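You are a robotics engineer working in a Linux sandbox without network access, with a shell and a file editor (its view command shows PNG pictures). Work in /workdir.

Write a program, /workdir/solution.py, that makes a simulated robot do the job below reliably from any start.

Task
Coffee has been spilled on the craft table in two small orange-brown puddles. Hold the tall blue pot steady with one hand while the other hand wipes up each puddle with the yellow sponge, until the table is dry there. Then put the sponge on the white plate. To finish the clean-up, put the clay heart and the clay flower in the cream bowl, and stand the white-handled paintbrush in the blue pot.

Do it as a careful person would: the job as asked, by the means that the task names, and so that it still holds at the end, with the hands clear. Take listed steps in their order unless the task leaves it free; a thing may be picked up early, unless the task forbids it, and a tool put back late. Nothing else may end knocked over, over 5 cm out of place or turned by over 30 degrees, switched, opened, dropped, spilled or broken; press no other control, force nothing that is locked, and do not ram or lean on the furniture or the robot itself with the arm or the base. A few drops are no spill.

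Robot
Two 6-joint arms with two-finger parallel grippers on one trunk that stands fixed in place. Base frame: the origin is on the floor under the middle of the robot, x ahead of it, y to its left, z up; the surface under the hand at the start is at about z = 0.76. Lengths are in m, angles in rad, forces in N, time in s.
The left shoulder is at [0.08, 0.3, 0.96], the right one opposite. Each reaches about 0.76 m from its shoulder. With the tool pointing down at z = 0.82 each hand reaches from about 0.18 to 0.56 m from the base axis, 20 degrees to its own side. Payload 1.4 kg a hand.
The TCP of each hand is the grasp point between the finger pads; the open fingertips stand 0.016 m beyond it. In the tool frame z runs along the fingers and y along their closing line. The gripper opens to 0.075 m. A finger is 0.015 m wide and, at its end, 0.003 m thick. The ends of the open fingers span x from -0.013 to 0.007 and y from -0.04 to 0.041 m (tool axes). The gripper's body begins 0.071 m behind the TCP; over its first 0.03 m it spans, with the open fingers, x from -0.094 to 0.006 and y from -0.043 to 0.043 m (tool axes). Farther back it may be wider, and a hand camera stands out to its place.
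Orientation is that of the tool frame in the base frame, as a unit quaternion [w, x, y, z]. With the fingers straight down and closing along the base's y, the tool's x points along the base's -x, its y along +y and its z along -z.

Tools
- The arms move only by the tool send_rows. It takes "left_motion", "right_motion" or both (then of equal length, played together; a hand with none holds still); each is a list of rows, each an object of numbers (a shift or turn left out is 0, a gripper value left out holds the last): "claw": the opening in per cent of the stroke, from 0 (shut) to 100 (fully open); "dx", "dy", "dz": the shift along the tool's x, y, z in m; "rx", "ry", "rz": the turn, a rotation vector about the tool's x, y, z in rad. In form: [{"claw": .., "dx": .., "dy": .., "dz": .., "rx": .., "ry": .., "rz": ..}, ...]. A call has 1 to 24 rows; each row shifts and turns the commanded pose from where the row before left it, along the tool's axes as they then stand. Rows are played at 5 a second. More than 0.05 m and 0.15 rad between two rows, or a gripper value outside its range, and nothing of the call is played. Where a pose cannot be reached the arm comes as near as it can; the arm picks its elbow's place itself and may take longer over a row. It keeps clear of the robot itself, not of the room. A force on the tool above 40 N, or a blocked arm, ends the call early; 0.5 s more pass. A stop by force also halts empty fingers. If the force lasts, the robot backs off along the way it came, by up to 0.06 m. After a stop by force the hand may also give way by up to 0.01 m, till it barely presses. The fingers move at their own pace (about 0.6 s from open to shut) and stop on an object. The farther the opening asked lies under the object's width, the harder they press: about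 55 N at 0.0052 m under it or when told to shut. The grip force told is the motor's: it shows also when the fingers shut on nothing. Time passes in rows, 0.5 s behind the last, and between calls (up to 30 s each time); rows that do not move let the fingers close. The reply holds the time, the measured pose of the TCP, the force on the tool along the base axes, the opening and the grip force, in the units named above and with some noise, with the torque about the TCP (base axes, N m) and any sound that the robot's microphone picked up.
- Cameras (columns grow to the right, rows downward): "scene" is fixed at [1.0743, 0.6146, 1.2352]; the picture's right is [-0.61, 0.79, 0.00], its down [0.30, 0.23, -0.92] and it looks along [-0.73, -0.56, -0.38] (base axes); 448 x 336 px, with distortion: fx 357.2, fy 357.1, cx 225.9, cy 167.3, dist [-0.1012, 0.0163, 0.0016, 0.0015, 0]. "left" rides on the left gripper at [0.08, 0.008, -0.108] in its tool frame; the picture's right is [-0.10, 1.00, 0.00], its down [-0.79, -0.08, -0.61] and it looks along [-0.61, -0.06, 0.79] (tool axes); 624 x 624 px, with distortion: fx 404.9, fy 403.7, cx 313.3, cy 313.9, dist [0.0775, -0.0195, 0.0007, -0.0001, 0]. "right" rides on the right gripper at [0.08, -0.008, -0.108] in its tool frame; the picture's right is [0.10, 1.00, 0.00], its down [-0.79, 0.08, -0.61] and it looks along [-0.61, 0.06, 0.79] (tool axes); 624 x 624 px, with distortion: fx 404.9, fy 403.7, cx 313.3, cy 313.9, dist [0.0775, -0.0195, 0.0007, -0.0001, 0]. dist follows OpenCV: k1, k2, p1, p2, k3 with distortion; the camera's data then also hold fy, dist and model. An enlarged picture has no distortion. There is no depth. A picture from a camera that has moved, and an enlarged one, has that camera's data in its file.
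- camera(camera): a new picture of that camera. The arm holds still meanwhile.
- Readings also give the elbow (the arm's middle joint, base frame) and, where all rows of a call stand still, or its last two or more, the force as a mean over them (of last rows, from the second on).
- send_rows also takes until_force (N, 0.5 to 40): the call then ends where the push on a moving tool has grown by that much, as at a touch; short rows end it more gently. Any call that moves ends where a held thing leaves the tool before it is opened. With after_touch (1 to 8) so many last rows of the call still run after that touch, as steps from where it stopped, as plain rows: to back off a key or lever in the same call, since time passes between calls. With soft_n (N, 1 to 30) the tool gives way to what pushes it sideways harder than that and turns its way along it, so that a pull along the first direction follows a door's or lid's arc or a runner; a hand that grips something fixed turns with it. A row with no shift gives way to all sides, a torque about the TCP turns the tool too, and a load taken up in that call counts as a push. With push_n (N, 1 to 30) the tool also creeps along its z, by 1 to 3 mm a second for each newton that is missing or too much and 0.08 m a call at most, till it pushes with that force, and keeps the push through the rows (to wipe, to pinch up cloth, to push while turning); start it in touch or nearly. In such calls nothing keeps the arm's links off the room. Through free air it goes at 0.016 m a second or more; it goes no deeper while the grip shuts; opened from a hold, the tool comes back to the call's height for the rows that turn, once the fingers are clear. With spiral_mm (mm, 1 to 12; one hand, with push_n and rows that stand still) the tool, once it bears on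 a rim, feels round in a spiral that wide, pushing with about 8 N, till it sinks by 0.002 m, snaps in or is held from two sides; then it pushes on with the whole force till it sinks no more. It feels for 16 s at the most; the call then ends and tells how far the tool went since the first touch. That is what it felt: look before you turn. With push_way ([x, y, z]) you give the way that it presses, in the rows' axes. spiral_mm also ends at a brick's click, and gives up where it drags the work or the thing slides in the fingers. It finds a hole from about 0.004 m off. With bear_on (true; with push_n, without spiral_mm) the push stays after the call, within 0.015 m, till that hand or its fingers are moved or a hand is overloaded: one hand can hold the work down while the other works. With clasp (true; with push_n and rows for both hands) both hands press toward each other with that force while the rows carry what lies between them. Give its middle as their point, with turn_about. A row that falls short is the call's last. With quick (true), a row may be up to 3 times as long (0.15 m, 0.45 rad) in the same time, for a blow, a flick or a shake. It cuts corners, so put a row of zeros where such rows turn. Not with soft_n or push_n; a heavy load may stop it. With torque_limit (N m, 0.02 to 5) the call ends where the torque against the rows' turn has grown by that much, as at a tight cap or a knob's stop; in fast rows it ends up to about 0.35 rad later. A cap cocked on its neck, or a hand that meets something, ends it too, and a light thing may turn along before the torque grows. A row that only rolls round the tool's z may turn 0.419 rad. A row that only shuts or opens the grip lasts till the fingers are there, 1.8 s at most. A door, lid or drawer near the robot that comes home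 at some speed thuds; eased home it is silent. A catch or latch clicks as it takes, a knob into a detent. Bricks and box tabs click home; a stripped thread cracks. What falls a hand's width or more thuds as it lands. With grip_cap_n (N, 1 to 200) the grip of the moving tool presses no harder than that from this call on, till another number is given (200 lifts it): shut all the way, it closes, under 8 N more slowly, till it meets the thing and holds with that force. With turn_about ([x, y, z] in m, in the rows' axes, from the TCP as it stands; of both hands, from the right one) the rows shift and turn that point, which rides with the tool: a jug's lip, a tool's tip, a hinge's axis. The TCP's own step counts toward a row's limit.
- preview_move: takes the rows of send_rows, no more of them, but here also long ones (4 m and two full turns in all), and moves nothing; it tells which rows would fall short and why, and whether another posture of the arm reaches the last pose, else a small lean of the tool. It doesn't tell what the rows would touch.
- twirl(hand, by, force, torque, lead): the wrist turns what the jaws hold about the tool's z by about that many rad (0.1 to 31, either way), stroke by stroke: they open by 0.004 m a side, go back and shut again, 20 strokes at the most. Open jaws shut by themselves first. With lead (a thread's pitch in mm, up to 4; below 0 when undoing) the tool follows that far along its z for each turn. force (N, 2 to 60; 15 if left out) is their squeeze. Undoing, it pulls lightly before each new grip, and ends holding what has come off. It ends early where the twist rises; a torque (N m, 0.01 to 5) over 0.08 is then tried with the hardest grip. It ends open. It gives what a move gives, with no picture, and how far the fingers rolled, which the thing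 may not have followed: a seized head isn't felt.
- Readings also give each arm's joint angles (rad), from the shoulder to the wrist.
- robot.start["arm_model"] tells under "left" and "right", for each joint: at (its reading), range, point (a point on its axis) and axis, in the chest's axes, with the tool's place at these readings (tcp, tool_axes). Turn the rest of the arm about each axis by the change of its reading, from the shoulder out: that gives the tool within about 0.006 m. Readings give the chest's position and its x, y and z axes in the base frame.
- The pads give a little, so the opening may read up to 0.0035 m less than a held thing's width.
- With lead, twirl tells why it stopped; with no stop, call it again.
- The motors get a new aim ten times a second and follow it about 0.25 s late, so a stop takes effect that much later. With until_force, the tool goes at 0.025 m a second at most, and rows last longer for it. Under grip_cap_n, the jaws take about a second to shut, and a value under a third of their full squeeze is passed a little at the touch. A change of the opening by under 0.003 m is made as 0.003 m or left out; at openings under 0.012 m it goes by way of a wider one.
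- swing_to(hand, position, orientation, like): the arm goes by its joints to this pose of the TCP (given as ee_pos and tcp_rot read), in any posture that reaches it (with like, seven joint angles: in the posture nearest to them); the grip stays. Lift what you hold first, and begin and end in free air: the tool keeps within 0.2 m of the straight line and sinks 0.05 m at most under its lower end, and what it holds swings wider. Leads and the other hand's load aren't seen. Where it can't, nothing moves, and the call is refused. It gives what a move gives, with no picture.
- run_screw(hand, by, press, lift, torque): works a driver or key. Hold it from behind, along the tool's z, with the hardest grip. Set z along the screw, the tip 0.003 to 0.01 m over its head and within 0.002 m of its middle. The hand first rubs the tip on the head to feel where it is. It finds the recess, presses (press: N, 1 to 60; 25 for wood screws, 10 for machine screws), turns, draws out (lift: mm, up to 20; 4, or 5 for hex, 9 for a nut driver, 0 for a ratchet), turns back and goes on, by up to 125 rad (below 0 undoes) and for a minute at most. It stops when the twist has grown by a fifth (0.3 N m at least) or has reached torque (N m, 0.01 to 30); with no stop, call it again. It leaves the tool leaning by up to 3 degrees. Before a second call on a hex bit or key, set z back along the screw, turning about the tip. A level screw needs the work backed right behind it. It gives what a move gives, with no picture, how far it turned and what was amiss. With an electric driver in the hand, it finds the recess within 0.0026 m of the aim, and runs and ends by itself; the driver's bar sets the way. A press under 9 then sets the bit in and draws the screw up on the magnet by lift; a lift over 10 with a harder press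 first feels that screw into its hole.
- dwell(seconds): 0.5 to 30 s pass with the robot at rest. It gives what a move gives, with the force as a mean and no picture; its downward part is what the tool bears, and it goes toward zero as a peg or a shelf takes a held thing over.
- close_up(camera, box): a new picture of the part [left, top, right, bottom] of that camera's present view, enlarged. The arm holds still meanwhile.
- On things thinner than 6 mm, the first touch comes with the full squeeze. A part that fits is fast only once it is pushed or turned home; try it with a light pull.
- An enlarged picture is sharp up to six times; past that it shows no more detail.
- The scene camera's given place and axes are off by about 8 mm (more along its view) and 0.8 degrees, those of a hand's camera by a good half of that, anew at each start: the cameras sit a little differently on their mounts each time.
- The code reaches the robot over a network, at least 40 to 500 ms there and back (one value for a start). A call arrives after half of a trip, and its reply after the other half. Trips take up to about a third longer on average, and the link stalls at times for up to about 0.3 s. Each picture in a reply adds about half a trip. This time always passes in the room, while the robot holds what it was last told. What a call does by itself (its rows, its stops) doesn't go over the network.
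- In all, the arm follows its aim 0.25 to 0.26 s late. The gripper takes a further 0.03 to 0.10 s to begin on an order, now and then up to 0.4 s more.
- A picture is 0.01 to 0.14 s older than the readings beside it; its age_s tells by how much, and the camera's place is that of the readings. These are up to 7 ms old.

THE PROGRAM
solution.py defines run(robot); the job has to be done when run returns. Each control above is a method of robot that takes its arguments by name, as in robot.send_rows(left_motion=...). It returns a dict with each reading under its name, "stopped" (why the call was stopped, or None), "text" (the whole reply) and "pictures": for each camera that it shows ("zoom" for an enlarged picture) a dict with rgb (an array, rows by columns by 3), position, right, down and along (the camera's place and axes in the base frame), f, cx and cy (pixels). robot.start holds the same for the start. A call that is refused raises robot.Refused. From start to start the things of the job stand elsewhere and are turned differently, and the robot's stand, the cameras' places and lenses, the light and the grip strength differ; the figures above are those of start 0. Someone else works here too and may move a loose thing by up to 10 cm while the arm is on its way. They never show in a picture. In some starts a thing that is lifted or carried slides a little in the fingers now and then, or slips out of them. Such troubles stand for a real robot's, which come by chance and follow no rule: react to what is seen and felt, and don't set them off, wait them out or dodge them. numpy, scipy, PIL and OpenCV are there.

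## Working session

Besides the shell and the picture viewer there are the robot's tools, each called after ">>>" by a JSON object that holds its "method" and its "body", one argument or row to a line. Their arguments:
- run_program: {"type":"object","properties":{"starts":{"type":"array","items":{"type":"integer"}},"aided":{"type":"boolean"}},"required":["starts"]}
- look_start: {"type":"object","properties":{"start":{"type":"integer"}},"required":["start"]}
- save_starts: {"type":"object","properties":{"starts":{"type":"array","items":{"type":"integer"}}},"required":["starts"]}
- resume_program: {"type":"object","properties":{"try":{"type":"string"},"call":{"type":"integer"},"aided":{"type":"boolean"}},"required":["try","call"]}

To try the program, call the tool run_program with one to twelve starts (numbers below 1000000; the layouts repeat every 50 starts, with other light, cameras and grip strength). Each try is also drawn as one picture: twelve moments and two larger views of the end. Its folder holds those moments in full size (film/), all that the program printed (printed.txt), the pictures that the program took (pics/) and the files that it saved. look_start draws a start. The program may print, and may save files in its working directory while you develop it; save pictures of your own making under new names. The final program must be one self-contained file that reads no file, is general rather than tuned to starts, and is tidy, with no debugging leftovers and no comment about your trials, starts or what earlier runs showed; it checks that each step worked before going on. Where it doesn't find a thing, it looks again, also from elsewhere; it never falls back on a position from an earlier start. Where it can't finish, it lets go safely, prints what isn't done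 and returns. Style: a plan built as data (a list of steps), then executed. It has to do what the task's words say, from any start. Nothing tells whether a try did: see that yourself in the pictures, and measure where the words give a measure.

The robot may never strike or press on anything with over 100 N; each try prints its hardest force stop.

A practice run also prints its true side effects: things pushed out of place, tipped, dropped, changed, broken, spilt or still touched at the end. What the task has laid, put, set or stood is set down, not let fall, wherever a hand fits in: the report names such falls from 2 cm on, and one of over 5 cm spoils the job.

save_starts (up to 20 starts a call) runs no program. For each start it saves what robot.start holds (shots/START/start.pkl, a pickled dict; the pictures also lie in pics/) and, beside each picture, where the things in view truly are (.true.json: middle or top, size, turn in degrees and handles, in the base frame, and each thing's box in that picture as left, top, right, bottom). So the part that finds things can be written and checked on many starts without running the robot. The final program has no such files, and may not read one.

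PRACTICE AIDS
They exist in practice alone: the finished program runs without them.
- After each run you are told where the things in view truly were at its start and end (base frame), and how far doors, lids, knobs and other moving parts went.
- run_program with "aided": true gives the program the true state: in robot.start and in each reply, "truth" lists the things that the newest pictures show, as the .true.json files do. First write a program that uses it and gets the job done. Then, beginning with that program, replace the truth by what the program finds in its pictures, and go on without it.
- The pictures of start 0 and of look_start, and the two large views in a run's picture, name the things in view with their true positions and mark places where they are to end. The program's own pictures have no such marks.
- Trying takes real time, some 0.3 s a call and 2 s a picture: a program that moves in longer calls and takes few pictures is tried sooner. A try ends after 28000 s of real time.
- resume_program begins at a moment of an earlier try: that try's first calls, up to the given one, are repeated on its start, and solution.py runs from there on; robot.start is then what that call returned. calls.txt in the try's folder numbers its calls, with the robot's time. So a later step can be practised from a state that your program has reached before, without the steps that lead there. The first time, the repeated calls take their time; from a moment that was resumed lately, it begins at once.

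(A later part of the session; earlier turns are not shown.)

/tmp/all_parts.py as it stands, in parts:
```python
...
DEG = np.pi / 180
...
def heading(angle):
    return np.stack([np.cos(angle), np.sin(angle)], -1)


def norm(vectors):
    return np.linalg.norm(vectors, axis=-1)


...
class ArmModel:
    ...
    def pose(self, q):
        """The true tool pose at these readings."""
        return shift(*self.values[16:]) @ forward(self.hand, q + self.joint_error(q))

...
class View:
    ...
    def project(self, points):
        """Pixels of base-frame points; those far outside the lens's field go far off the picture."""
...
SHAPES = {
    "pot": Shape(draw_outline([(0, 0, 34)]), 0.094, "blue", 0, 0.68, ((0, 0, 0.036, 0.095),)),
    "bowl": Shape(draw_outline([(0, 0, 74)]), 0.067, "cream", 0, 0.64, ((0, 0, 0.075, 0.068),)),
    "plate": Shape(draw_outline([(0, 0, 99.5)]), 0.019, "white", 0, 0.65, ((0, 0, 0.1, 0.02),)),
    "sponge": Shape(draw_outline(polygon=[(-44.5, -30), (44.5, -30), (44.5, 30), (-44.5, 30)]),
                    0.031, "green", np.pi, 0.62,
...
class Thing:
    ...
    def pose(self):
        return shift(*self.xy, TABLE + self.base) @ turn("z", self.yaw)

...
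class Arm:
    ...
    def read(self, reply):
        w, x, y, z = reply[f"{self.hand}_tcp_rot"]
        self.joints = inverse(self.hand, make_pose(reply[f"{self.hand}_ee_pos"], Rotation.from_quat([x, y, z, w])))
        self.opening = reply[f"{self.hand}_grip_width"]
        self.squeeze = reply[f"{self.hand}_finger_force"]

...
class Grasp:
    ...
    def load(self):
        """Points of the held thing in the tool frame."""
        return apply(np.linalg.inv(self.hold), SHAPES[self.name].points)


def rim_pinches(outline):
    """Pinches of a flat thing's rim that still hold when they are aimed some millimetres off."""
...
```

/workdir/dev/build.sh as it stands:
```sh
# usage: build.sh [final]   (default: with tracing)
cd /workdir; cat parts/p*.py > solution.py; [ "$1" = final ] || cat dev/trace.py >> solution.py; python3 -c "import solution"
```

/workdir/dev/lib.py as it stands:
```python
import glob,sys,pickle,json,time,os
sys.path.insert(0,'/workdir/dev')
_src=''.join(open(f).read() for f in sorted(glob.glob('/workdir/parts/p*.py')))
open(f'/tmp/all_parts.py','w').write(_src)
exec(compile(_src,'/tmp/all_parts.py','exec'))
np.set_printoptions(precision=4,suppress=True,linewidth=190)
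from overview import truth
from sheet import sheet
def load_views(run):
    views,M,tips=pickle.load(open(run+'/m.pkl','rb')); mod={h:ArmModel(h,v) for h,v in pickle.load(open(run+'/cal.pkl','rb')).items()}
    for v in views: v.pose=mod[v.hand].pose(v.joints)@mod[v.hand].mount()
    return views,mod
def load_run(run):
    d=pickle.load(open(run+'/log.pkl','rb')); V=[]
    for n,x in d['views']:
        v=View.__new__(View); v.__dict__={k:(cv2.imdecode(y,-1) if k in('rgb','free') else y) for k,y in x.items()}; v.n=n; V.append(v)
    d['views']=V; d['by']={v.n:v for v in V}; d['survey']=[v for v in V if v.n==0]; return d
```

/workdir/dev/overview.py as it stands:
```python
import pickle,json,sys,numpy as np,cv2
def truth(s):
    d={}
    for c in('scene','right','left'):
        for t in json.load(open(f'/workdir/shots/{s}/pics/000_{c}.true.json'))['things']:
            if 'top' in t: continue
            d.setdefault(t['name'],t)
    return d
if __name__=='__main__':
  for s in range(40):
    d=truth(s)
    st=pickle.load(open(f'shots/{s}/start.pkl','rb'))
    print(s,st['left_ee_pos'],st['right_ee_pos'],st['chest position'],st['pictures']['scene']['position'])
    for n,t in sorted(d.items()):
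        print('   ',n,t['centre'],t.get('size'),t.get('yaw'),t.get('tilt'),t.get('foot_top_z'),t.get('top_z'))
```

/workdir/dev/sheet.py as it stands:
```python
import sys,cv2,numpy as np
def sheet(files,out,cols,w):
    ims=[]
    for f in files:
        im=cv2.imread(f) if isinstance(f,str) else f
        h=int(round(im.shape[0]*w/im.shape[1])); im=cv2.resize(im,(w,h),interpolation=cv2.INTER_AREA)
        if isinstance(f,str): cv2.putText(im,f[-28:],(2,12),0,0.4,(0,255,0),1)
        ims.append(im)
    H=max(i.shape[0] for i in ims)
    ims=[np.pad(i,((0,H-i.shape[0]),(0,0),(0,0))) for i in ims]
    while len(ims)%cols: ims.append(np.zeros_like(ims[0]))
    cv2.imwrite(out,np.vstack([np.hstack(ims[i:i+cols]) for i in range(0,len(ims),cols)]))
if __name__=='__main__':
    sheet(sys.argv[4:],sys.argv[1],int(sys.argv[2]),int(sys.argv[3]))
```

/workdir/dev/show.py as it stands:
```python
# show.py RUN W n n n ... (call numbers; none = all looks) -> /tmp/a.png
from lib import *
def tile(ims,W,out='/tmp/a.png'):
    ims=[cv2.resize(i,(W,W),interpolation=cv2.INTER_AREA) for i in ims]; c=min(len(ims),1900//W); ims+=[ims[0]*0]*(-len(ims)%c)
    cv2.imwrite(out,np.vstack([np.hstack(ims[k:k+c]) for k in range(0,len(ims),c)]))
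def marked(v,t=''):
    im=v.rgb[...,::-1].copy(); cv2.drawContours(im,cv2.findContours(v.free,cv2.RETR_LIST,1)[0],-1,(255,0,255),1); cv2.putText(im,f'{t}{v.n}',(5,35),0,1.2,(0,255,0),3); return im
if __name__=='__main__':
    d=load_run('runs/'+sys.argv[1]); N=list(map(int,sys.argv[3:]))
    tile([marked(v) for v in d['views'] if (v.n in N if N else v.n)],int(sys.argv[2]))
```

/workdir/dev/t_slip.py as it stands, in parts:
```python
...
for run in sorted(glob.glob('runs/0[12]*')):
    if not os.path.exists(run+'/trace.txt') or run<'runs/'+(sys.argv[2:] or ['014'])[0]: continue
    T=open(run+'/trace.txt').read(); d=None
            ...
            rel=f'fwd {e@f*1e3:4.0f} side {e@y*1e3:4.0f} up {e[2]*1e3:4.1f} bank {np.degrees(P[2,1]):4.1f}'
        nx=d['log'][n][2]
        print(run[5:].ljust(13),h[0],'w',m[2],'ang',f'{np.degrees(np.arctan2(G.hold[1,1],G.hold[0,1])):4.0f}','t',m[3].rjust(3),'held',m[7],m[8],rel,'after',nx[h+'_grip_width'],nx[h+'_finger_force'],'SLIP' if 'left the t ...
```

```bash
cd /workdir && grep -H -B2 -A1 "left the tool\|come up\|slipped" runs/01[2-9]*/trace.txt runs/020_start{107,56}/trace.txt | grep -v "^--" | sed 's#runs/##; s#/trace.txt##; s/; the commanded.*//' | cut -c1-150; python3 dev/t_slip.py heart | awk '{print $4,$6,$10,$NF}' | sort | awk '{printf "%s | ", $0}'
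```

```text
013_start16-[72]    see sponge(0.506,0.179,0) s0.61 v1.00
013_start16-[72]    see sponge(0.506,0.179,0) s0.61 v1.00
013_start16:hold the pot steady: stopped in row 2 (left hand): the held thing left the tool
013_start16-[78]    TRUTH moved sponge [0.505 0.175 0.777] [0.475 0.178 0.836] None None
013_start16-[85]    see sponge(0.477,0.183,-2) s0.56 v1.00
013_start16-[85]    see sponge(0.477,0.184,-1) s0.56 v1.00
013_start16:hold the pot steady: stopped in row 2 (left hand): the held thing left the tool
013_start16-[91]    TRUTH moved sponge [0.473 0.18  0.777] [0.441 0.183 0.836] None None
013_start16-[98]    see sponge(0.445,0.188,-0) s0.54 v1.00
013_start16-[98]    see sponge(0.445,0.188,0) s0.54 v1.00
013_start16:hold the pot steady: stopped in row 2 (left hand): the held thing left the tool
013_start16-[104]    TRUTH moved sponge [0.439 0.185 0.777] [0.409 0.184 0.837] None None
013_start5-[184]    held w53.5 F41.8
013_start5-[185]    inhand flower [17.  3. 56.] tilt 0 1 w 0.0134 at [ 0.593 -0.174  0.777]
013_start5:put the clay flower in the bowl: stopped in row 10 (right hand): the held thing left the tool
013_start5-[188]    see flower(0.591,-0.174,98) s0.75 v1.00
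014_start54-[38]    held w37.2 F8.7
014_start54-[39]    inhand sponge [ 6. -2.  0.] tilt None 1 w 0.0372 at [0.476 0.136 0.787]
014_start54:take the sponge: stopped in row 4 (left hand): the held thing left the tool
014_start54-[40] STEP hold the pot steady
014_start54-[59]    inhand sponge [ 3. -3. -4.] tilt None 2 w 0.0372 at [ 0.499 -0.012  0.776]
014_start54-[61]    inhand sponge [ 5. -2.  1.] tilt None 1 w 0.0372 at [0.508 0.038 0.786]
014_start54:wipe the puddles dry: stopped in row 5 (left hand): the held thing left the tool
014_start54-[68]    inhand sponge [ 3. -2. -3.] tilt None 1 w 0.0372 at [ 0.495 -0.013  0.776]
014_start54-[71]    inhand sponge [ 5. -1.  1.] tilt None 1 w 0.0372 at [0.508 0.039 0.786]
014_start54:wipe the puddles dry: stopped in row 5 (left hand): the held thing left the tool
014_start54-[77]    inhand sponge [ 2. -3. -1.] tilt None 4 w 0.0372 at [0.482 0.012 0.777]
014_start54-[80]    inhand sponge [ 3. -2. -3.] tilt None 1 w 0.0372 at [0.517 0.028 0.777]
014_start54-[81]    inhand sponge [ 4. -1.  1.] tilt None 2 w 0.0372 at [0.512 0.032 0.786]
014_start54:wipe the puddles dry: stopped in row 5 (left hand): the held thing left the tool
014_start54-[88]    inhand sponge [ 2.  2. -2.] tilt None 1 w 0.0372 at [ 0.497 -0.01   0.777]
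014_start54-[90]    inhand sponge [ 5. -1. -2.] tilt None 2 w 0.0372 at [0.503 0.036 0.777]
014_start54:wipe the puddles dry: stopped in row 16 (left hand): the held thing left the tool
014_start54:wipe the puddles dry: stopped in row 3 (left hand): the held thing left the tool
014_start54-[100]    inhand sponge [ 3.  2. -3.] tilt None 1 w 0.0372 at [ 0.497 -0.01   0.777]
014_start54-[102]    inhand sponge [ 3. -2. -4.] tilt None 1 w 0.0372 at [0.517 0.029 0.777]
014_start54-[103]    inhand sponge [ 5. -1.  1.] tilt None 2 w 0.0372 at [0.512 0.033 0.786]
014_start54:wipe the puddles dry: stopped in row 5 (left hand): the held thing left the tool
014_start54-[110]    inhand sponge [ 3.  2. -3.] tilt None 1 w 0.0372 at [ 0.496 -0.01   0.777]
014_start54:wipe the puddles dry: stopped in row 16 (left hand): the held thing left the tool
014_start54-[115]    inhand sponge [ 5. -1.  1.] tilt None 0 w 0.0372 at [0.511 0.034 0.789]
014_start54:wipe the puddles dry: stopped in row 3 (left hand): the held thing left the tool
014_start54-[115] STEP put down what is held
014_start54-[124]      slide miss [ 2.  -0.7  3.7]
014_start54:put down what is held: stopped in row 1 (left hand): the held thing left the tool
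014_start54:put down what is held: stopped in row 3 (left hand): the held thing left the tool
014_start54-[132]      slide miss [ 1.2 -1.2  3.3]
014_start68-[107]    held w52.6 F28.1
014_start68-[108]    inhand heart [10. -0. 39.] tilt 0 1 w 0.0175 at [ 0.583 -0.187  0.766]
014_start68:put the clay heart in the bowl: stopped in row 7 (right hand): the held thing left the tool
014_start68-[111]    see heart(0.579,-0.187,5) s0.99 v1.00
014_start78-[160]    held w58.8 F41.4
014_start78-[161]    inhand flower [18.  3. 52.] tilt 0 1 w 0.0024 at [ 0.61  -0.187  0.777]
014_start78:put the clay flower in the bowl: stopped in row 9 (right hand): the held thing left the tool
014_start78-[164]    see flower(0.610,-0.188,169) s0.77 v1.00
014_start78-[201]    held w6.1 F47.0
014_start78-[202]    inhand brush [7. 1. 5.] tilt 1 1 w 0.0071 at [ 0.391 -0.303  0.815]
014_start78:stand the paintbrush in the pot: the brush did not come up
014_start78-[204]    inhand brush [12.  3.  1.] tilt 57 56 w 0.0061 at [ 0.529 -0.191  0.98 ]
014_start88-[38]    held w37.2 F8.3
014_start88-[39]    inhand sponge [ 3. -1.  1.] tilt None 1 w 0.0372 at [0.53  0.138 0.79 ]
014_start88:take the sponge: stopped in row 5 (left hand): the held thing left the tool
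014_start88-[40] STEP hold the pot steady
014_start88-[89]    held w37.2 F8.4
014_start88-[90]    inhand sponge [ 4. -1.  0.] tilt None 1 w 0.037 at [0.495 0.18  0.779]
014_start88:hold the pot steady: stopped in row 3 (left hand): the held thing left the tool
014_start88-[91] grasp pot right w5 tilt20 c0.1 [-0.013 -0.031]
015_start78-[111]    held w51.7 F26.3
015_start78-[112]    inhand heart [-9. -5. 72.] tilt 0 2 w 0.0269 at [ 0.602 -0.311  0.766]
015_start78:put the clay heart in the bowl: stopped in row 10 (right hand): the held thing left the tool
015_start78-[115]    see heart(0.601,-0.313,-157) s1.00 v1.00
019_start39-[171]    held w6.1 F48.5
019_start39-[172]    inhand brush [-0. -0. 25.] tilt 27 0 w 0.0073 at [ 0.384 -0.264  0.81 ]
019_start39:stand the paintbrush in the pot: the brush did not come up
019_start39-[174]    inhand brush [ 3.  3. 22.] tilt 74 48 w 0.0061 at [ 0.465 -0.182  0.924]
020_start107-[137]    inhand flower [124. -41.  40.] tilt 0 1 w 0.0171 at [ 0.51  -0.052  0.777]
020_start107-[137]    TRUTH moved brush [ 0.532 -0.142  0.764] [ 0.52  -0.15   0.764] 134.0 0
020_start107:put the clay flower in the bowl: stopped in row 4 (right hand): the held thing left the tool
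020_start107-[140]    see flower(0.523,-0.052,-44) s0.64 v0.86
020_start56-[131]    held w58.8 F39.9
020_start56-[132]    inhand flower [64. 26. 52.] tilt 0 1 w 0.0 at [ 0.589 -0.129  0.777]
020_start56:put the clay flower in the bowl: stopped in row 11 (right hand): the held thing left the tool
020_start56-[135]    see flower(0.589,-0.128,127) s0.77 v1.00
50 -135 50.8 27.4 | 50 -135 51.0 27.6 | 50 -140 50.0 25.7 | 50 -140 50.2 27.5 | 50 -145 49.8 28.6 | 50 -145 49.9 27.4 | 50 -145 50.7 26.1 | 50 -45 48.6 28.3 | 50 -45 49.1 29.8 | 50 -45 49.8 28.5 | 50 135 50.3 30.6 | 50 140 49.9 30.4 | 51 -130 52.5 26.2 | 51 -130 52.5 27.6 | 51 -150 50.0 28.5 | 52 -125 53.8 28.6 | 52 -55 51.7 SLIP | 52 -55 53.0 31.0 | 52 125 52.6 26.0 | 52 125 52.6 SLIP | 53 -100 53.0 25.8 | 53 -100 53.2 28.8 | 53 -120 54.0 28.3 | 53 -120 54.2 28.4 | 53 -120 54.2 29.2 | 53 -120 54.2 30.8 | 53 -120 54.2 30.8 | 53 -120 54.2 31.6 | 53 -120 54.3 28.9 | 53 -120 54.4 28.0 | 53 -120 54.4 29.1 | 53 -80 53.0 28.4 | 54 -105 54.0 27.4 | 54 -105 54.2 30.5 | 54 -105 54.4 30.2 | 54 -110 54.5 28.6 | 54 -110 54.5 31.3 | 54 -110 54.6 28.0 | 54 -70 54.2 26.9 | 54 -75 53.7 28.6 | 56 0 55.8 27.7 | 56 0 56.0 30.2 | 56 0 56.1 26.6 | 56 0 56.2 30.1 | 56 180 56.0 25.8 | 56 180 56.0 26.4 | 56 180 56.1 30.7 | 57 0 55.7 26.9 | 
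```

```bash
cd /workdir && cat > /tmp/v.py <<'E'
import sys; sys.path.insert(0,'dev')
from show import *
d=load_run('runs/020_start53'); ims=[]
for n in (130,133,142,151,157,173,178,187,193,196,201,210,221,228,233,242):
    v=d['by'][n]; t=next(t for t in d['log'][n-1][2]['truth'] if t['name']=='clay flower'); c=np.array(t['centre'])
    if n in(130,173): print(t)
    p=v.project(c); r=int(.06*405/norm(c-v.pose[:3,3]))
    im=cv2.resize(cv2.getRectSubPix(v.rgb[...,::-1].copy(),(2*r,2*r),tuple(map(float,p))),(320,320),interpolation=cv2.INTER_CUBIC); cv2.putText(im,f"{n} {t['tilt']}",(3,18),0,.6,(0,255,0),2); ims.append(im)
tile(ims,310)
E
python3 /tmp/v.py
```

```text
{'name': 'clay flower', 'centre': [0.558, -0.022, 0.777], 'size': [0.073, 0.082, 0.035], 'yaw': 88.0, 'tilt': 0, 'foot_top_z': [0.76, 0.795]}
{'name': 'clay flower', 'centre': [0.524, -0.072, 0.777], 'size': [0.073, 0.082, 0.035], 'yaw': -12.0, 'tilt': 149, 'foot_top_z': [0.735, 0.818]}
```

View /tmp/a.png

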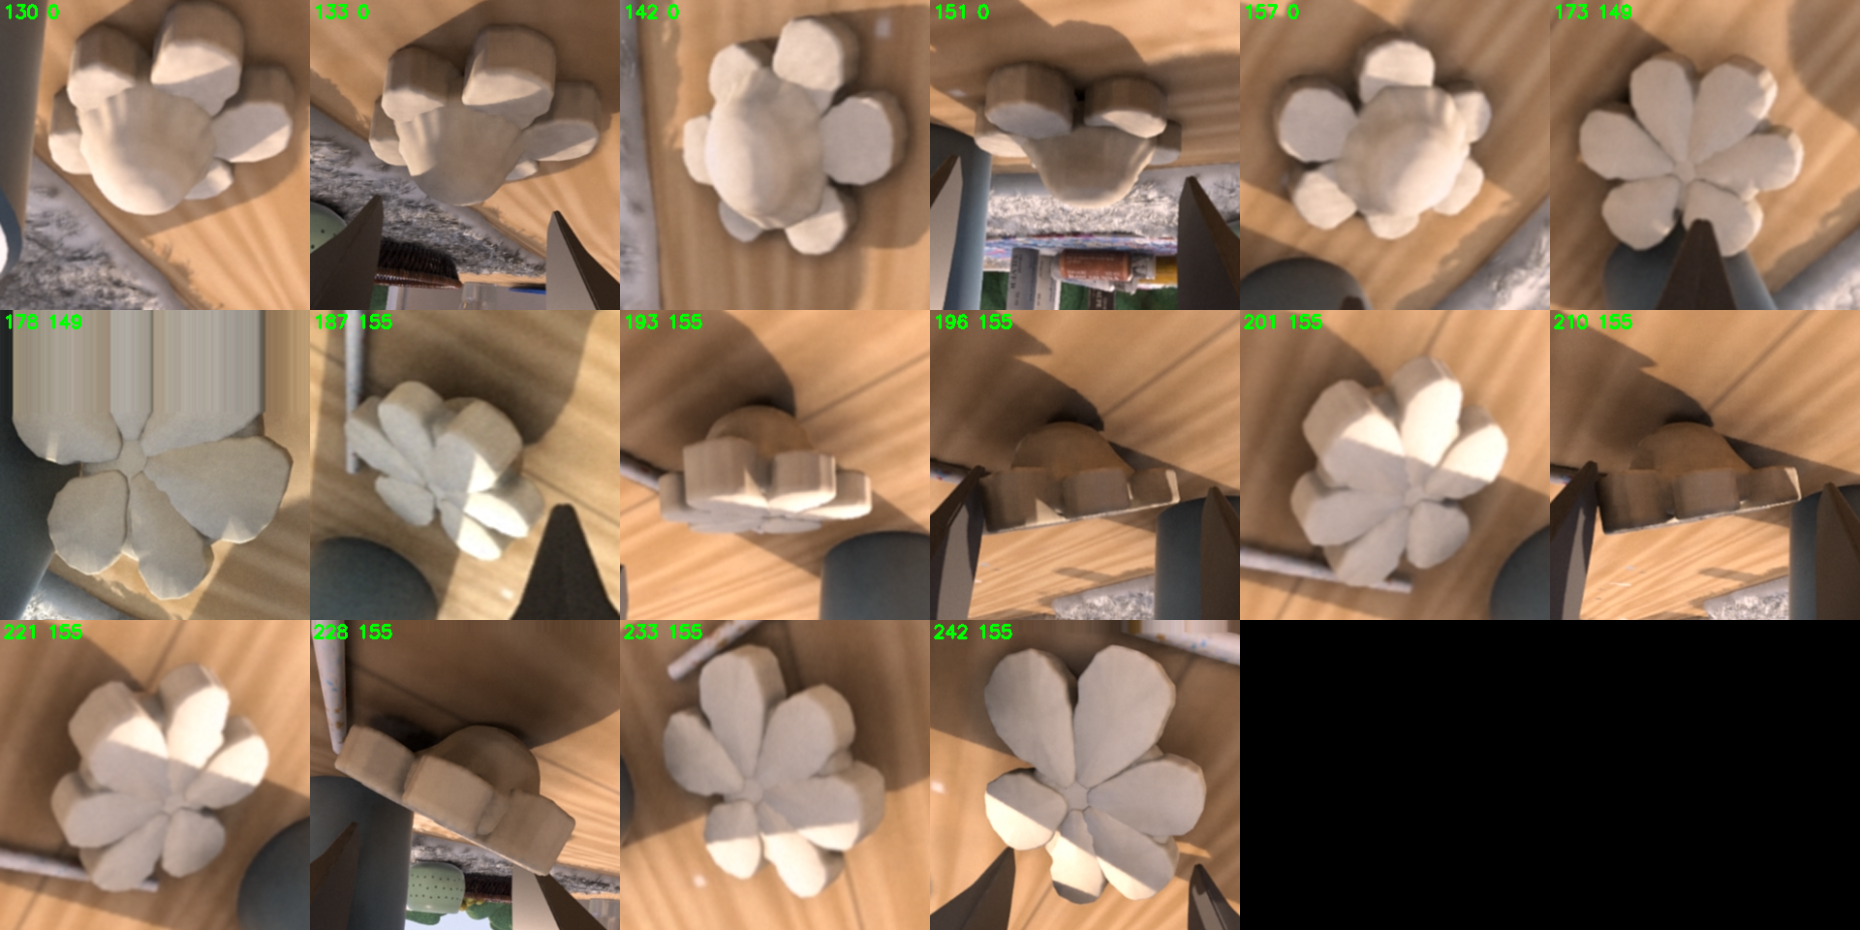

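```bash
cd /workdir && cat > /tmp/g.py <<'E'
import glob,re,pickle,numpy as np
for f in sorted(glob.glob('runs/0*/trace.txt')):
    if f<'runs/014': continue
    for m in re.finditer(r'\[(\d+)\]    inhand (\w+) (\[.*?\]) tilt (\d+) (\d+) w (\S+)',open(f).read()):
        if abs(int(m[4])-int(m[5]))>5 and m[2]!='brush': print(f[5:-10],m[0])
    d=pickle.load(open(f[:-9]+'log.pkl','rb'))
    for h in('left','right'):
        prev=None
        for n,(name,kw,r) in enumerate(d['log'],1):
            if h+'_grip_width' not in r: continue
            cur=(r[h+'_grip_width'],r[h+'_finger_force'])
            if prev and prev[1]>3 and not any('claw' in x for x in kw.get(h+'_motion',[])) and (abs(cur[0]-prev[0])>.0007 and prev[1]>12 or cur[1]<1): print('   ',f[5:-10],n,h,prev,cur,len(kw.get(h+'_motion',[])),r[h+'_ee_pos'][2])
            prev=cur
E
python3 /tmp/g.py
```

```text
014_start50 [117]    inhand heart [1. 6. 1.] tilt 3 13 w 0.0519
    014_start68 108 right (0.0526, 28.1) (0.0175, 0.4) 10 0.8205
    014_start68 123 right (0.0526, 26.0) (0.051, 28.9) 24 0.89
    014_start78 122 right (0.0527, 30.5) (0.0517, 31.1) 4 0.8547
    014_start78 161 right (0.0588, 41.4) (0.0024, 0.0) 9 0.832
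    014_start78 202 right (0.0061, 47.0) (0.0071, 0.8) 9 0.8297
014_start81 [126]    inhand heart [-3.  2.  4.] tilt 2 12 w 0.054
015_start54 [109]    inhand heart [-1.  3.  3.] tilt 9 1 w 0.0499
015_start54 [113]    inhand heart [-3. -0.  5.] tilt 20 12 w 0.0499
015_start57 [150]    inhand flower [-3. -0. -4.] tilt 1 12 w 0.053
    015_start78 112 right (0.0517, 26.3) (0.0269, 0.1) 10 0.8369
019_start20 [117]    inhand heart [-10.   2.  -2.] tilt 4 10 w 0.0539
019_start25 [124]    inhand heart [-4.  4. -1.] tilt 3 13 w 0.054
    019_start39 172 right (0.0061, 48.5) (0.0073, 0.5) 10 0.8441
020_start107 [119]    inhand heart [-5.  0. -4.] tilt 4 13 w 0.0507
    020_start107 137 right (0.0531, 43.8) (0.0171, 0.1) 24 0.8991
020_start35 [115]    inhand heart [-9.  0. -3.] tilt 7 13 w 0.0541
020_start36 [114]    inhand heart [18. 13. 14.] tilt 0 8 w 0.0205
    020_start36 106 right (0.05, 28.5) (0.049, 28.2) 18 0.8738
    020_start36 114 right (0.049, 27.3) (0.0205, 0.1) 3 0.8014
    020_start36 158 right (0.0587, 44.3) (0.0, 0.1) 10 0.8125
020_start51 [117]    inhand heart [-5.  2.  0.] tilt 5 13 w 0.0518
020_start53 [169]    inhand flower [21. -3. 37.] tilt 72 1 w 0.06
020_start53 [170]    inhand flower [ 19. -30.  80.] tilt 149 1 w 0.0
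    020_start53 154 right (0.0588, 50.2) (0.0, 35.3) 11 0.8245
    020_start53 169 right (0.0588, 50.0) (0.06, 0.1) 11 0.845
020_start56 [115]    inhand heart [ 1.  3. -3.] tilt 3 12 w 0.0542
    020_start56 132 right (0.0588, 39.9) (0.0, 21.4) 11 0.8603
```

```bash
cd /workdir && python3 - <<'E'
s=open('dev/t_slip.py').read()
s=s.replace("        nx=d['log'][n][2]\n","""        nx=d['log'][n][2]
        t0=next((t for t in d['log'][n-4][2].get('truth') or [] if t['name']==N),None)
        if t and t0: rel+=f" moved {(np.array(t['centre'])-t0['centre'])@a.pose[:3,1]*1e3:3.0f} {t.get('yaw',0)-t0.get('yaw',0):3.0f}"
""")
open('dev/t_slip.py','w').write(s)
E
python3 dev/t_slip.py flower | grep -o "w .. ang ....\|moved ... ..." | paste - - | sed 's/ang//; s/moved/:/' | sort | tr -s ' \t' ' ' | tr '\n' '|'; echo;  python3 dev/t_slip.py heart | grep -o "moved ..." | sed 's/moved//' | tr '\n' ' '; cat > /tmp/p.py <<'E'
import sys; sys.path.insert(0,'dev')
from lib import *
import lib,inspect
print()
src=inspect.getsource(rim_pinches).replace('0.066','0.071'); exec(src)
for p in rim_pinches(SHAPES['flower'].outline):
    x,y,a,w,c=p; print(f'{a/DEG:4.0f} w{w*1e3:.1f} cost {c:.2f} off {abs((np.array([x,y])-[-.002,-.001])@heading(a+np.pi/2))*1e3:.0f}')
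E
python3 /tmp/p.py
```

```text
w 48 180 : 4 -5|w 51 15 : 0 1|w 51 15 : 1 0|w 51 15 : 2 -2|w 51 15 : 2 -2|w 51 15 : -1 1|w 51 20 : 0 0|w 51 20 : 1 -1|w 51 20 : 1 -1|w 51 25 : -1 0|w 51 25 : -1 1|w 51 25 : -2 2|w 51 -150 : 0 5|w 51 -160 : 1 1|w 51 -165 : 0 1|w 51 -165 : -0 0|w 51 -165 : -0 0|w 51 -165 : -0 -1|w 51 -165 : -1 -1|w 52 65 : 4 -14|w 52 70 : 0 0|w 52 70 : 0 -2|w 52 -110 : 1 -1|w 52 -110 : 1 -1|w 52 -110 : 2 -3|w 52 -110 : 2 -3|w 52 -110 : -0 0|w 52 -110 : -1 -35|w 53 75 : -1 -3|w 53 -105 : -1 0|w 57 -50 : 0 1|w 57 -50 : 1 0|w 57 -50 : 1 -1|w 57 -50 : 1 -1|w 57 -50 : -0 1|w 57 -50 : -1 1|w 57 -50 : -1 1|w 57 -50 : -3 3|w 57 -55 : 1 -1|w 57 -55 : 1 -1|w 57 -55 : -0 0|w 57 -55 : -1 0|w 57 -55 : -2 1|w 57 125 : 1 1|w 57 125 : 1 -3|w 57 125 : -0 -1|w 57 125 : -1 -1|w 65 -25 : 0 1|w 65 -25 : -1 0|w 65 -30 : 1 2|
   3    0   -1    0   -1    2    2    1    0    0   -2    0   -2    2    0    0   -2   -1   -1   -1    0    2    2    1    0    1   -3    1   -2   -2   -1    0    0    0    0   -0    1   -1    0   -1    1   -1   -1    0    2    1   -3   -1 
   0 w48.2 cost 1.53 off 32
   5 w48.1 cost 1.61 off 31
  10 w50.9 cost 1.22 off 25
  15 w51.2 cost 1.05 off 23
  20 w51.3 cost 1.08 off 25
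  25 w51.5 cost 1.23 off 26
  30 w69.5 cost 2.36 off 15
  35 w70.0 cost 1.83 off 14
  40 w69.9 cost 1.78 off 15
  45 w69.7 cost 1.91 off 15
  50 w70.0 cost 2.01 off 14
  55 w70.0 cost 2.15 off 16
  60 w51.5 cost 2.05 off 27
  65 w52.1 cost 1.45 off 26
  70 w52.4 cost 1.11 off 26
  75 w52.5 cost 1.15 off 26
  80 w52.5 cost 1.61 off 26
  95 w69.2 cost 2.08 off 17
 100 w69.4 cost 1.82 off 16
 105 w69.4 cost 1.80 off 16
 110 w69.1 cost 2.09 off 17
 120 w56.9 cost 1.72 off 24
 125 w57.3 cost 1.21 off 23
 130 w57.4 cost 1.10 off 24
 135 w57.3 cost 1.52 off 24
 140 w56.7 cost 2.00 off 24
 150 w64.6 cost 1.87 off 19
 155 w64.8 cost 1.40 off 19
 160 w64.8 cost 1.40 off 18
 165 w64.5 cost 1.91 off 19
```

```bash
cd /workdir && sh dev/build.sh && wc -l parts/*.py solution.py && cat parts/p8_steps.py
```

```text
   188 parts/p1_kin.py
   173 parts/p2_view.py
   307 parts/p3_find.py
    85 parts/p4_room.py
   124 parts/p5_arm.py
   374 parts/p6_plan.py
   196 parts/p7_look.py
   322 parts/p8_steps.py
    47 parts/p9_run.py
  1889 solution.py
  3705 total
# ------------------------------------------------------------------------ handling

DESTINATION = {"sponge": "plate", "heart": "bowl", "flower": "bowl", "brush": "pot"}


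def filling(job, dish):
    return sum(SHAPES[name].level for name in job.put_away if DESTINATION[name] == dish.name)


def destination(job, name):
    place = locate(job, DESTINATION[name])
    place.contents = ()
    return standing_in(place) if name == "brush" else lying_in(name, place, filling(job, place))


def holds(arm):
    """Whether the fingers still feel what they have taken."""
    return bool(arm.grasp) and arm.squeeze > 2 and arm.opening > 0.0025


def close_on(job, arm, grasp):
    """Hover over a thing, look at it once more, come down round it and shut the fingers on it."""
    handling = HANDLING[grasp.name]
    arm.open_to(min(arm.opening, grasp.opening))
    job.move(arm, approach(job.things[grasp.name].pose @ grasp.hold)[0])
    arm.open_to(grasp.opening)
    hover, above, pose = approach(confirm(job, grasp.name, look(job, arm)).pose @ grasp.hold)
    arm.way_out = [above, hover]
    arm.follow(above)
    arm.settle(above, 0.003)
    confirm(job, grasp.name, look(job, arm))
    arm.slide(pose)
    if arm.pose[2, 3] - pose[2, 3] < 0.012:
        arm.settle(pose, 0.002)
    if arm.pose[2, 3] - pose[2, 3] < 0.005:
        arm.grip(0.0, handling.force)
        arm.grasp = grasp
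    if not (holds(arm) and -0.008 - handling.give < arm.opening - grasp.width < 0.008):
        arm.grasp = None
        job.distrust(grasp.name)
        arm.open_to(grasp.opening)
        raise Trouble(f"the fingers did not get round the {grasp.name}")


def pick_up(job, arm, grasp):
    close_on(job, arm, grasp)
    del job.things[grasp.name]
    arm.withdraw()
    if not holds(arm):
        raise Trouble(f"the {grasp.name} did not come up")


def way_to(job, arm, target):
    cost, way = job.best_way(arm, arm.grasp, target)
    if not np.isfinite(cost):
        name = arm.grasp.name
        let_go(job)
        raise Trouble(f"the {name} cannot be brought there in this grasp")
    return way


def set_down(job, arm, way, check=lambda: None):
    """Lower what the hand holds until it rests, let go and come away; check is called on the way."""
    grasp = arm.grasp
    arm.way_out = [way[0]]
    for leg in (way[:2], way[2:-1]):
        arm.follow(*leg)
        check()
    for depth in np.arange(0, 0.026, 0.005):
        goal = shift(z=-depth) @ way[-1]
        if joint_room(arm.model.joints(goal)) < 0.015:
            break
        arm.slide(goal)
        if depth and arm.pose[2, 3] - goal[2, 3] > 0.003:
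            break
    eased = shift(z=0.003) @ arm.pose
    arm.follow(eased)
    arm.settle(eased, 0.002)
    if not holds(arm):
        raise Trouble(f"the {grasp.name} slipped")
    job.lose(arm.held)
    arm.grasp = None
    arm.grip(grasp.release)
    if arm.opening < grasp.release - 0.001:                     # the fingers bear on the dish's wall
        arm.grip(arm.opening - 0.003)
    if (arm.pose @ np.linalg.inv(grasp.hold))[2, 0] > 0.7:      # a standing thing is left sideways
        arm.open_to(0.04)
        arm.way_out = list(backing_off(eased))
    arm.withdraw()


def park(job, arm, target):
    cost, way = job.best_way(arm, arm.grasp, target)
    if not np.isfinite(cost):
        raise Stuck(f"there is no room to put the {arm.grasp.name} down")
    job.move(arm, way[0])
    set_down(job, arm, way)


def unhand(arm):
    opening, arm.grasp = arm.grasp.opening, None
    arm.grip(opening)
    arm.withdraw()


def release_pot(job):
    if job.holder("pot"):
        unhand(job.holder("pot"))


def rest(job, arm):
    if joint_distance(arm.model.joints(rest_pose(arm.hand)) - arm.aim) > 0.05:
        job.move(arm, rest_pose(arm.hand))


def push(job, arm, thing, way):
    arm.open_to(0.0)
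    job.move(arm, way[0])
    confirm(job, thing.name, look(job, arm))
    arm.way_out = [way[-2], way[-2] @ np.linalg.inv(way[2]) @ way[0]]
    job.lose(replace(thing, xy=thing.xy + (way[-1] - way[2])[:2, 3]))
    arm.follow(way[1])
    arm.settle(way[2], 0.002)
    arm.slide(way[-1], 0.005)
    arm.slide(way[-1])
    arm.withdraw()


def slide_dish(job, arm, grasp, target):
    end = job.best_way(arm, grasp, target)[1][-1]
    close_on(job, arm, grasp)
    try:
        arm.slide(shift(z=0.003) @ arm.pose)
        arm.slide(shift(z=0.003) @ end, 0.004)
        arm.settle(shift(z=0.002) @ end, 0.003)
        arm.slide(shift(z=-0.002) @ end)
    finally:
        job.lose(arm.held)
        arm.way_out = list(approach(arm.pose)[1::-1])
        unhand(arm)


def rearrange(job, thing, arms, targets):
    """Make a thing graspable: lay it elsewhere, or push it clear, or else ease a dish away from it."""
    parking = job.parking(thing.name, arms, targets())
    _, arm, grasp = job.best_grasp(thing, job.free_arms(), [parking])
    if arm:
        pick_up(job, arm, grasp)
        return park(job, arm, parking)
    _, arm, way = job.best_push(thing, arms, targets())
    if arm:
        return push(job, arm, thing, way)
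    for dish in (locate(job, "pot"), locate(job, "bowl")):
        aside = job.aside(dish, thing, arms, targets)
        _, arm, grasp = job.best_grasp(dish, job.free_arms(), [aside])
        if arm:
            return slide_dish(job, arm, grasp, aside)
    raise Stuck(f"there is no way to grasp the {thing.name}")


def take(job, name, arms, targets):
    """Pick a thing up so that it can be brought to what targets() lists; returns the arm that holds it."""
    for _ in range(6):
        if job.holder(name):
            return job.holder(name)
        thing, places = locate(job, name), targets()
        clear_hands(job)
        _, arm, grasp = job.best_grasp(thing, arms, places)
        if arm:
            pick_up(job, arm, grasp)
        elif job.holder("pot"):
            release_pot(job)
        else:
            rearrange(job, thing, arms, targets)
    raise Stuck(f"the {name} is too hard to get at")


def lies_in_place(job, name):
    """Whether a thing that has been put away is seen there."""
    place = job.things[DESTINATION[name]]
    base = HOLLOWS[place.name][0][1] + filling(job, place)
    reach = SHAPES[place.name].size + SHAPES[name].size
    for _ in range(4):
        if name == "brush":
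            view = look_at(job, disc(place.xy, 0.07, TABLE + 0.16), job.free_arms(), "pot")
            if brush_scores(view, leaning_in(place)).max() > 0.55:
                return True
        else:
            view = look_at(job, disc(place.xy, 0.05, TABLE + base + 0.02), job.free_arms())
            thing = find(name, [view], [], (place.xy - reach, place.xy + reach), base)
            least_fit = 0.7 if thing.lies_like(job.things[name]) else 0.87
            if thing.is_sure(0.7, least_fit) and norm(thing.xy - place.xy) < 0.55 * SHAPES[place.name].size:
                return True
    return False


# --------------------------------------------------------------------------- steps

def survey(job):
    job.views = views = calibrate(job)
    job.things, job.lost = {}, set()
    for name in SHAPES:
        job.things[name] = find(name, views, job.besides(*job.lost))
        if not job.things[name].is_sure():
            job.lost.add(name)
    bare = find_bare_table(views, job.besides(*job.lost))
    if bare is None:
        raise Trouble("the table's edges are not seen")
    job.bare = bare
    locate_all(job)
    job.homes = {name: thing.xy for name, thing in job.things.items()}


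def seek_puddles(job):
    puddles = find_puddles(job.views, job.besides(), job.bare)
    if len(puddles) < 2:
        job.views += [look_at(job, disc((np.mean(job.bare), y), 0.13, TABLE), job.free_arms())
                      for y in (-0.36, -0.12, 0.12, 0.36)]
        raise Trouble("the two puddles are not seen")
    job.puddles = puddles[:2]


def take_sponge(job):
    def targets():
        return [*(wiping(puddle, job.besides("sponge")) for puddle in job.puddles), destination(job, "sponge")]

    hand = "left" if job.puddles[0][:, 1].mean() > locate(job, "pot").xy[1] else "right"
    return take(job, "sponge", [job.arms[hand]], targets)


def hold_pot(job):
    wiper = take_sponge(job)
    if job.holder("pot"):
        return
    pot, arm = job.things["pot"], job.other(wiper)
    targets = [wiping(puddle, job.besides()) for puddle in job.puddles]
    candidates, options = job.open_grasps(pot, [arm]), []
    for cost, _, grasp in candidates[::1 + len(candidates) // 50]:
        with arm.reserving(approach(pot.pose @ grasp.hold)):
            options.append((cost + sum(job.best_way(wiper, wiper.grasp, target)[0] for target in targets), grasp))
    cost, grasp = min(options, key=COST, default=(np.inf, None))
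    if not np.isfinite(cost):
        let_go(job)
        raise Trouble("no hold on the pot leaves room to wipe")
    close_on(job, arm, grasp)


def wipe_puddles(job):
    while job.puddles:
        wet = job.puddles[0]
        for faintest in (0.05, 0.08, 0.12, 0.12):
            recover(job)
            hold_pot(job)
            arm = job.holder("sponge")
            hover, *lap = way_to(job, arm, wiping(wet, job.besides()))
            a, b, c, d = shift(z=-0.012) @ lap[::2]
            job.move(arm, hover)
            arm.way_out = [hover]
            arm.follow(a, b, c, d, a, c, b, d, c, b, a, d, a, step=0.008)
            arm.withdraw()
            wet = wet_points(job, job.puddles[0], faintest)
            if not len(wet):
                break
        else:
            raise Trouble("a puddle is still wet")
        job.puddles.pop(0)


def put_away(job, name):
    place = DESTINATION[name]
    arm = watcher = take(job, name, job.free_arms(), lambda: [destination(job, name)])
    rest(job, job.other(arm))
    way, planned_at = way_to(job, arm, destination(job, name)), job.things[place].xy
    job.move(arm, way[0])
    if name == "brush":
        watcher = job.other(arm)
        with arm.reserving([*way, *backing_off(way[-1])]):
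            view = watch_brush(job, arm)
    else:
        view = look(job, watcher)
    way = shift(*confirm(job, place, view).xy - planned_at) @ way
    set_down(job, arm, way, lambda: confirm(job, place, look(job, watcher)))
    if name == "brush":
        job.things[place].contents = (STANDING_BRUSH,)
    if not lies_in_place(job, name):
        job.lost.add(place)
        raise Trouble(f"the {name} is not seen in its place")
    del job.things[name]
    job.lost.remove(name)
    job.put_away.append(name)


def clear_hands(job):
    for arm in sorted(job.free_arms(), key=lambda arm: arm is not job.moved_last):
        with suppress(Blocked):         # the other arm may have to make way first
            rest(job, arm)
    for arm in job.free_arms():
        rest(job, arm)


def let_go(job):
    release_pot(job)
    for arm in job.arms.values():
        if arm.grasp:
            name, hold = arm.grasp.name, arm.grasp.hold     # the table turns back what has swivelled too far
            arm.grasp = min(grasps(name), key=lambda grasp: norm(twist_between(grasp.hold, hold)))
            rest(job, job.other(arm))
            park(job, arm, job.parking(name, [arm], []))


def recover(job):
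    """Note what has left the fingers, and come away from the table."""
    for arm in job.arms.values():
        if arm.grasp:
            arm.read(job.robot.dwell(seconds=0.5))
            if not holds(arm):
                job.lose(arm.held)
                arm.grasp = None
    for arm in job.free_arms():
        arm.withdraw()
```

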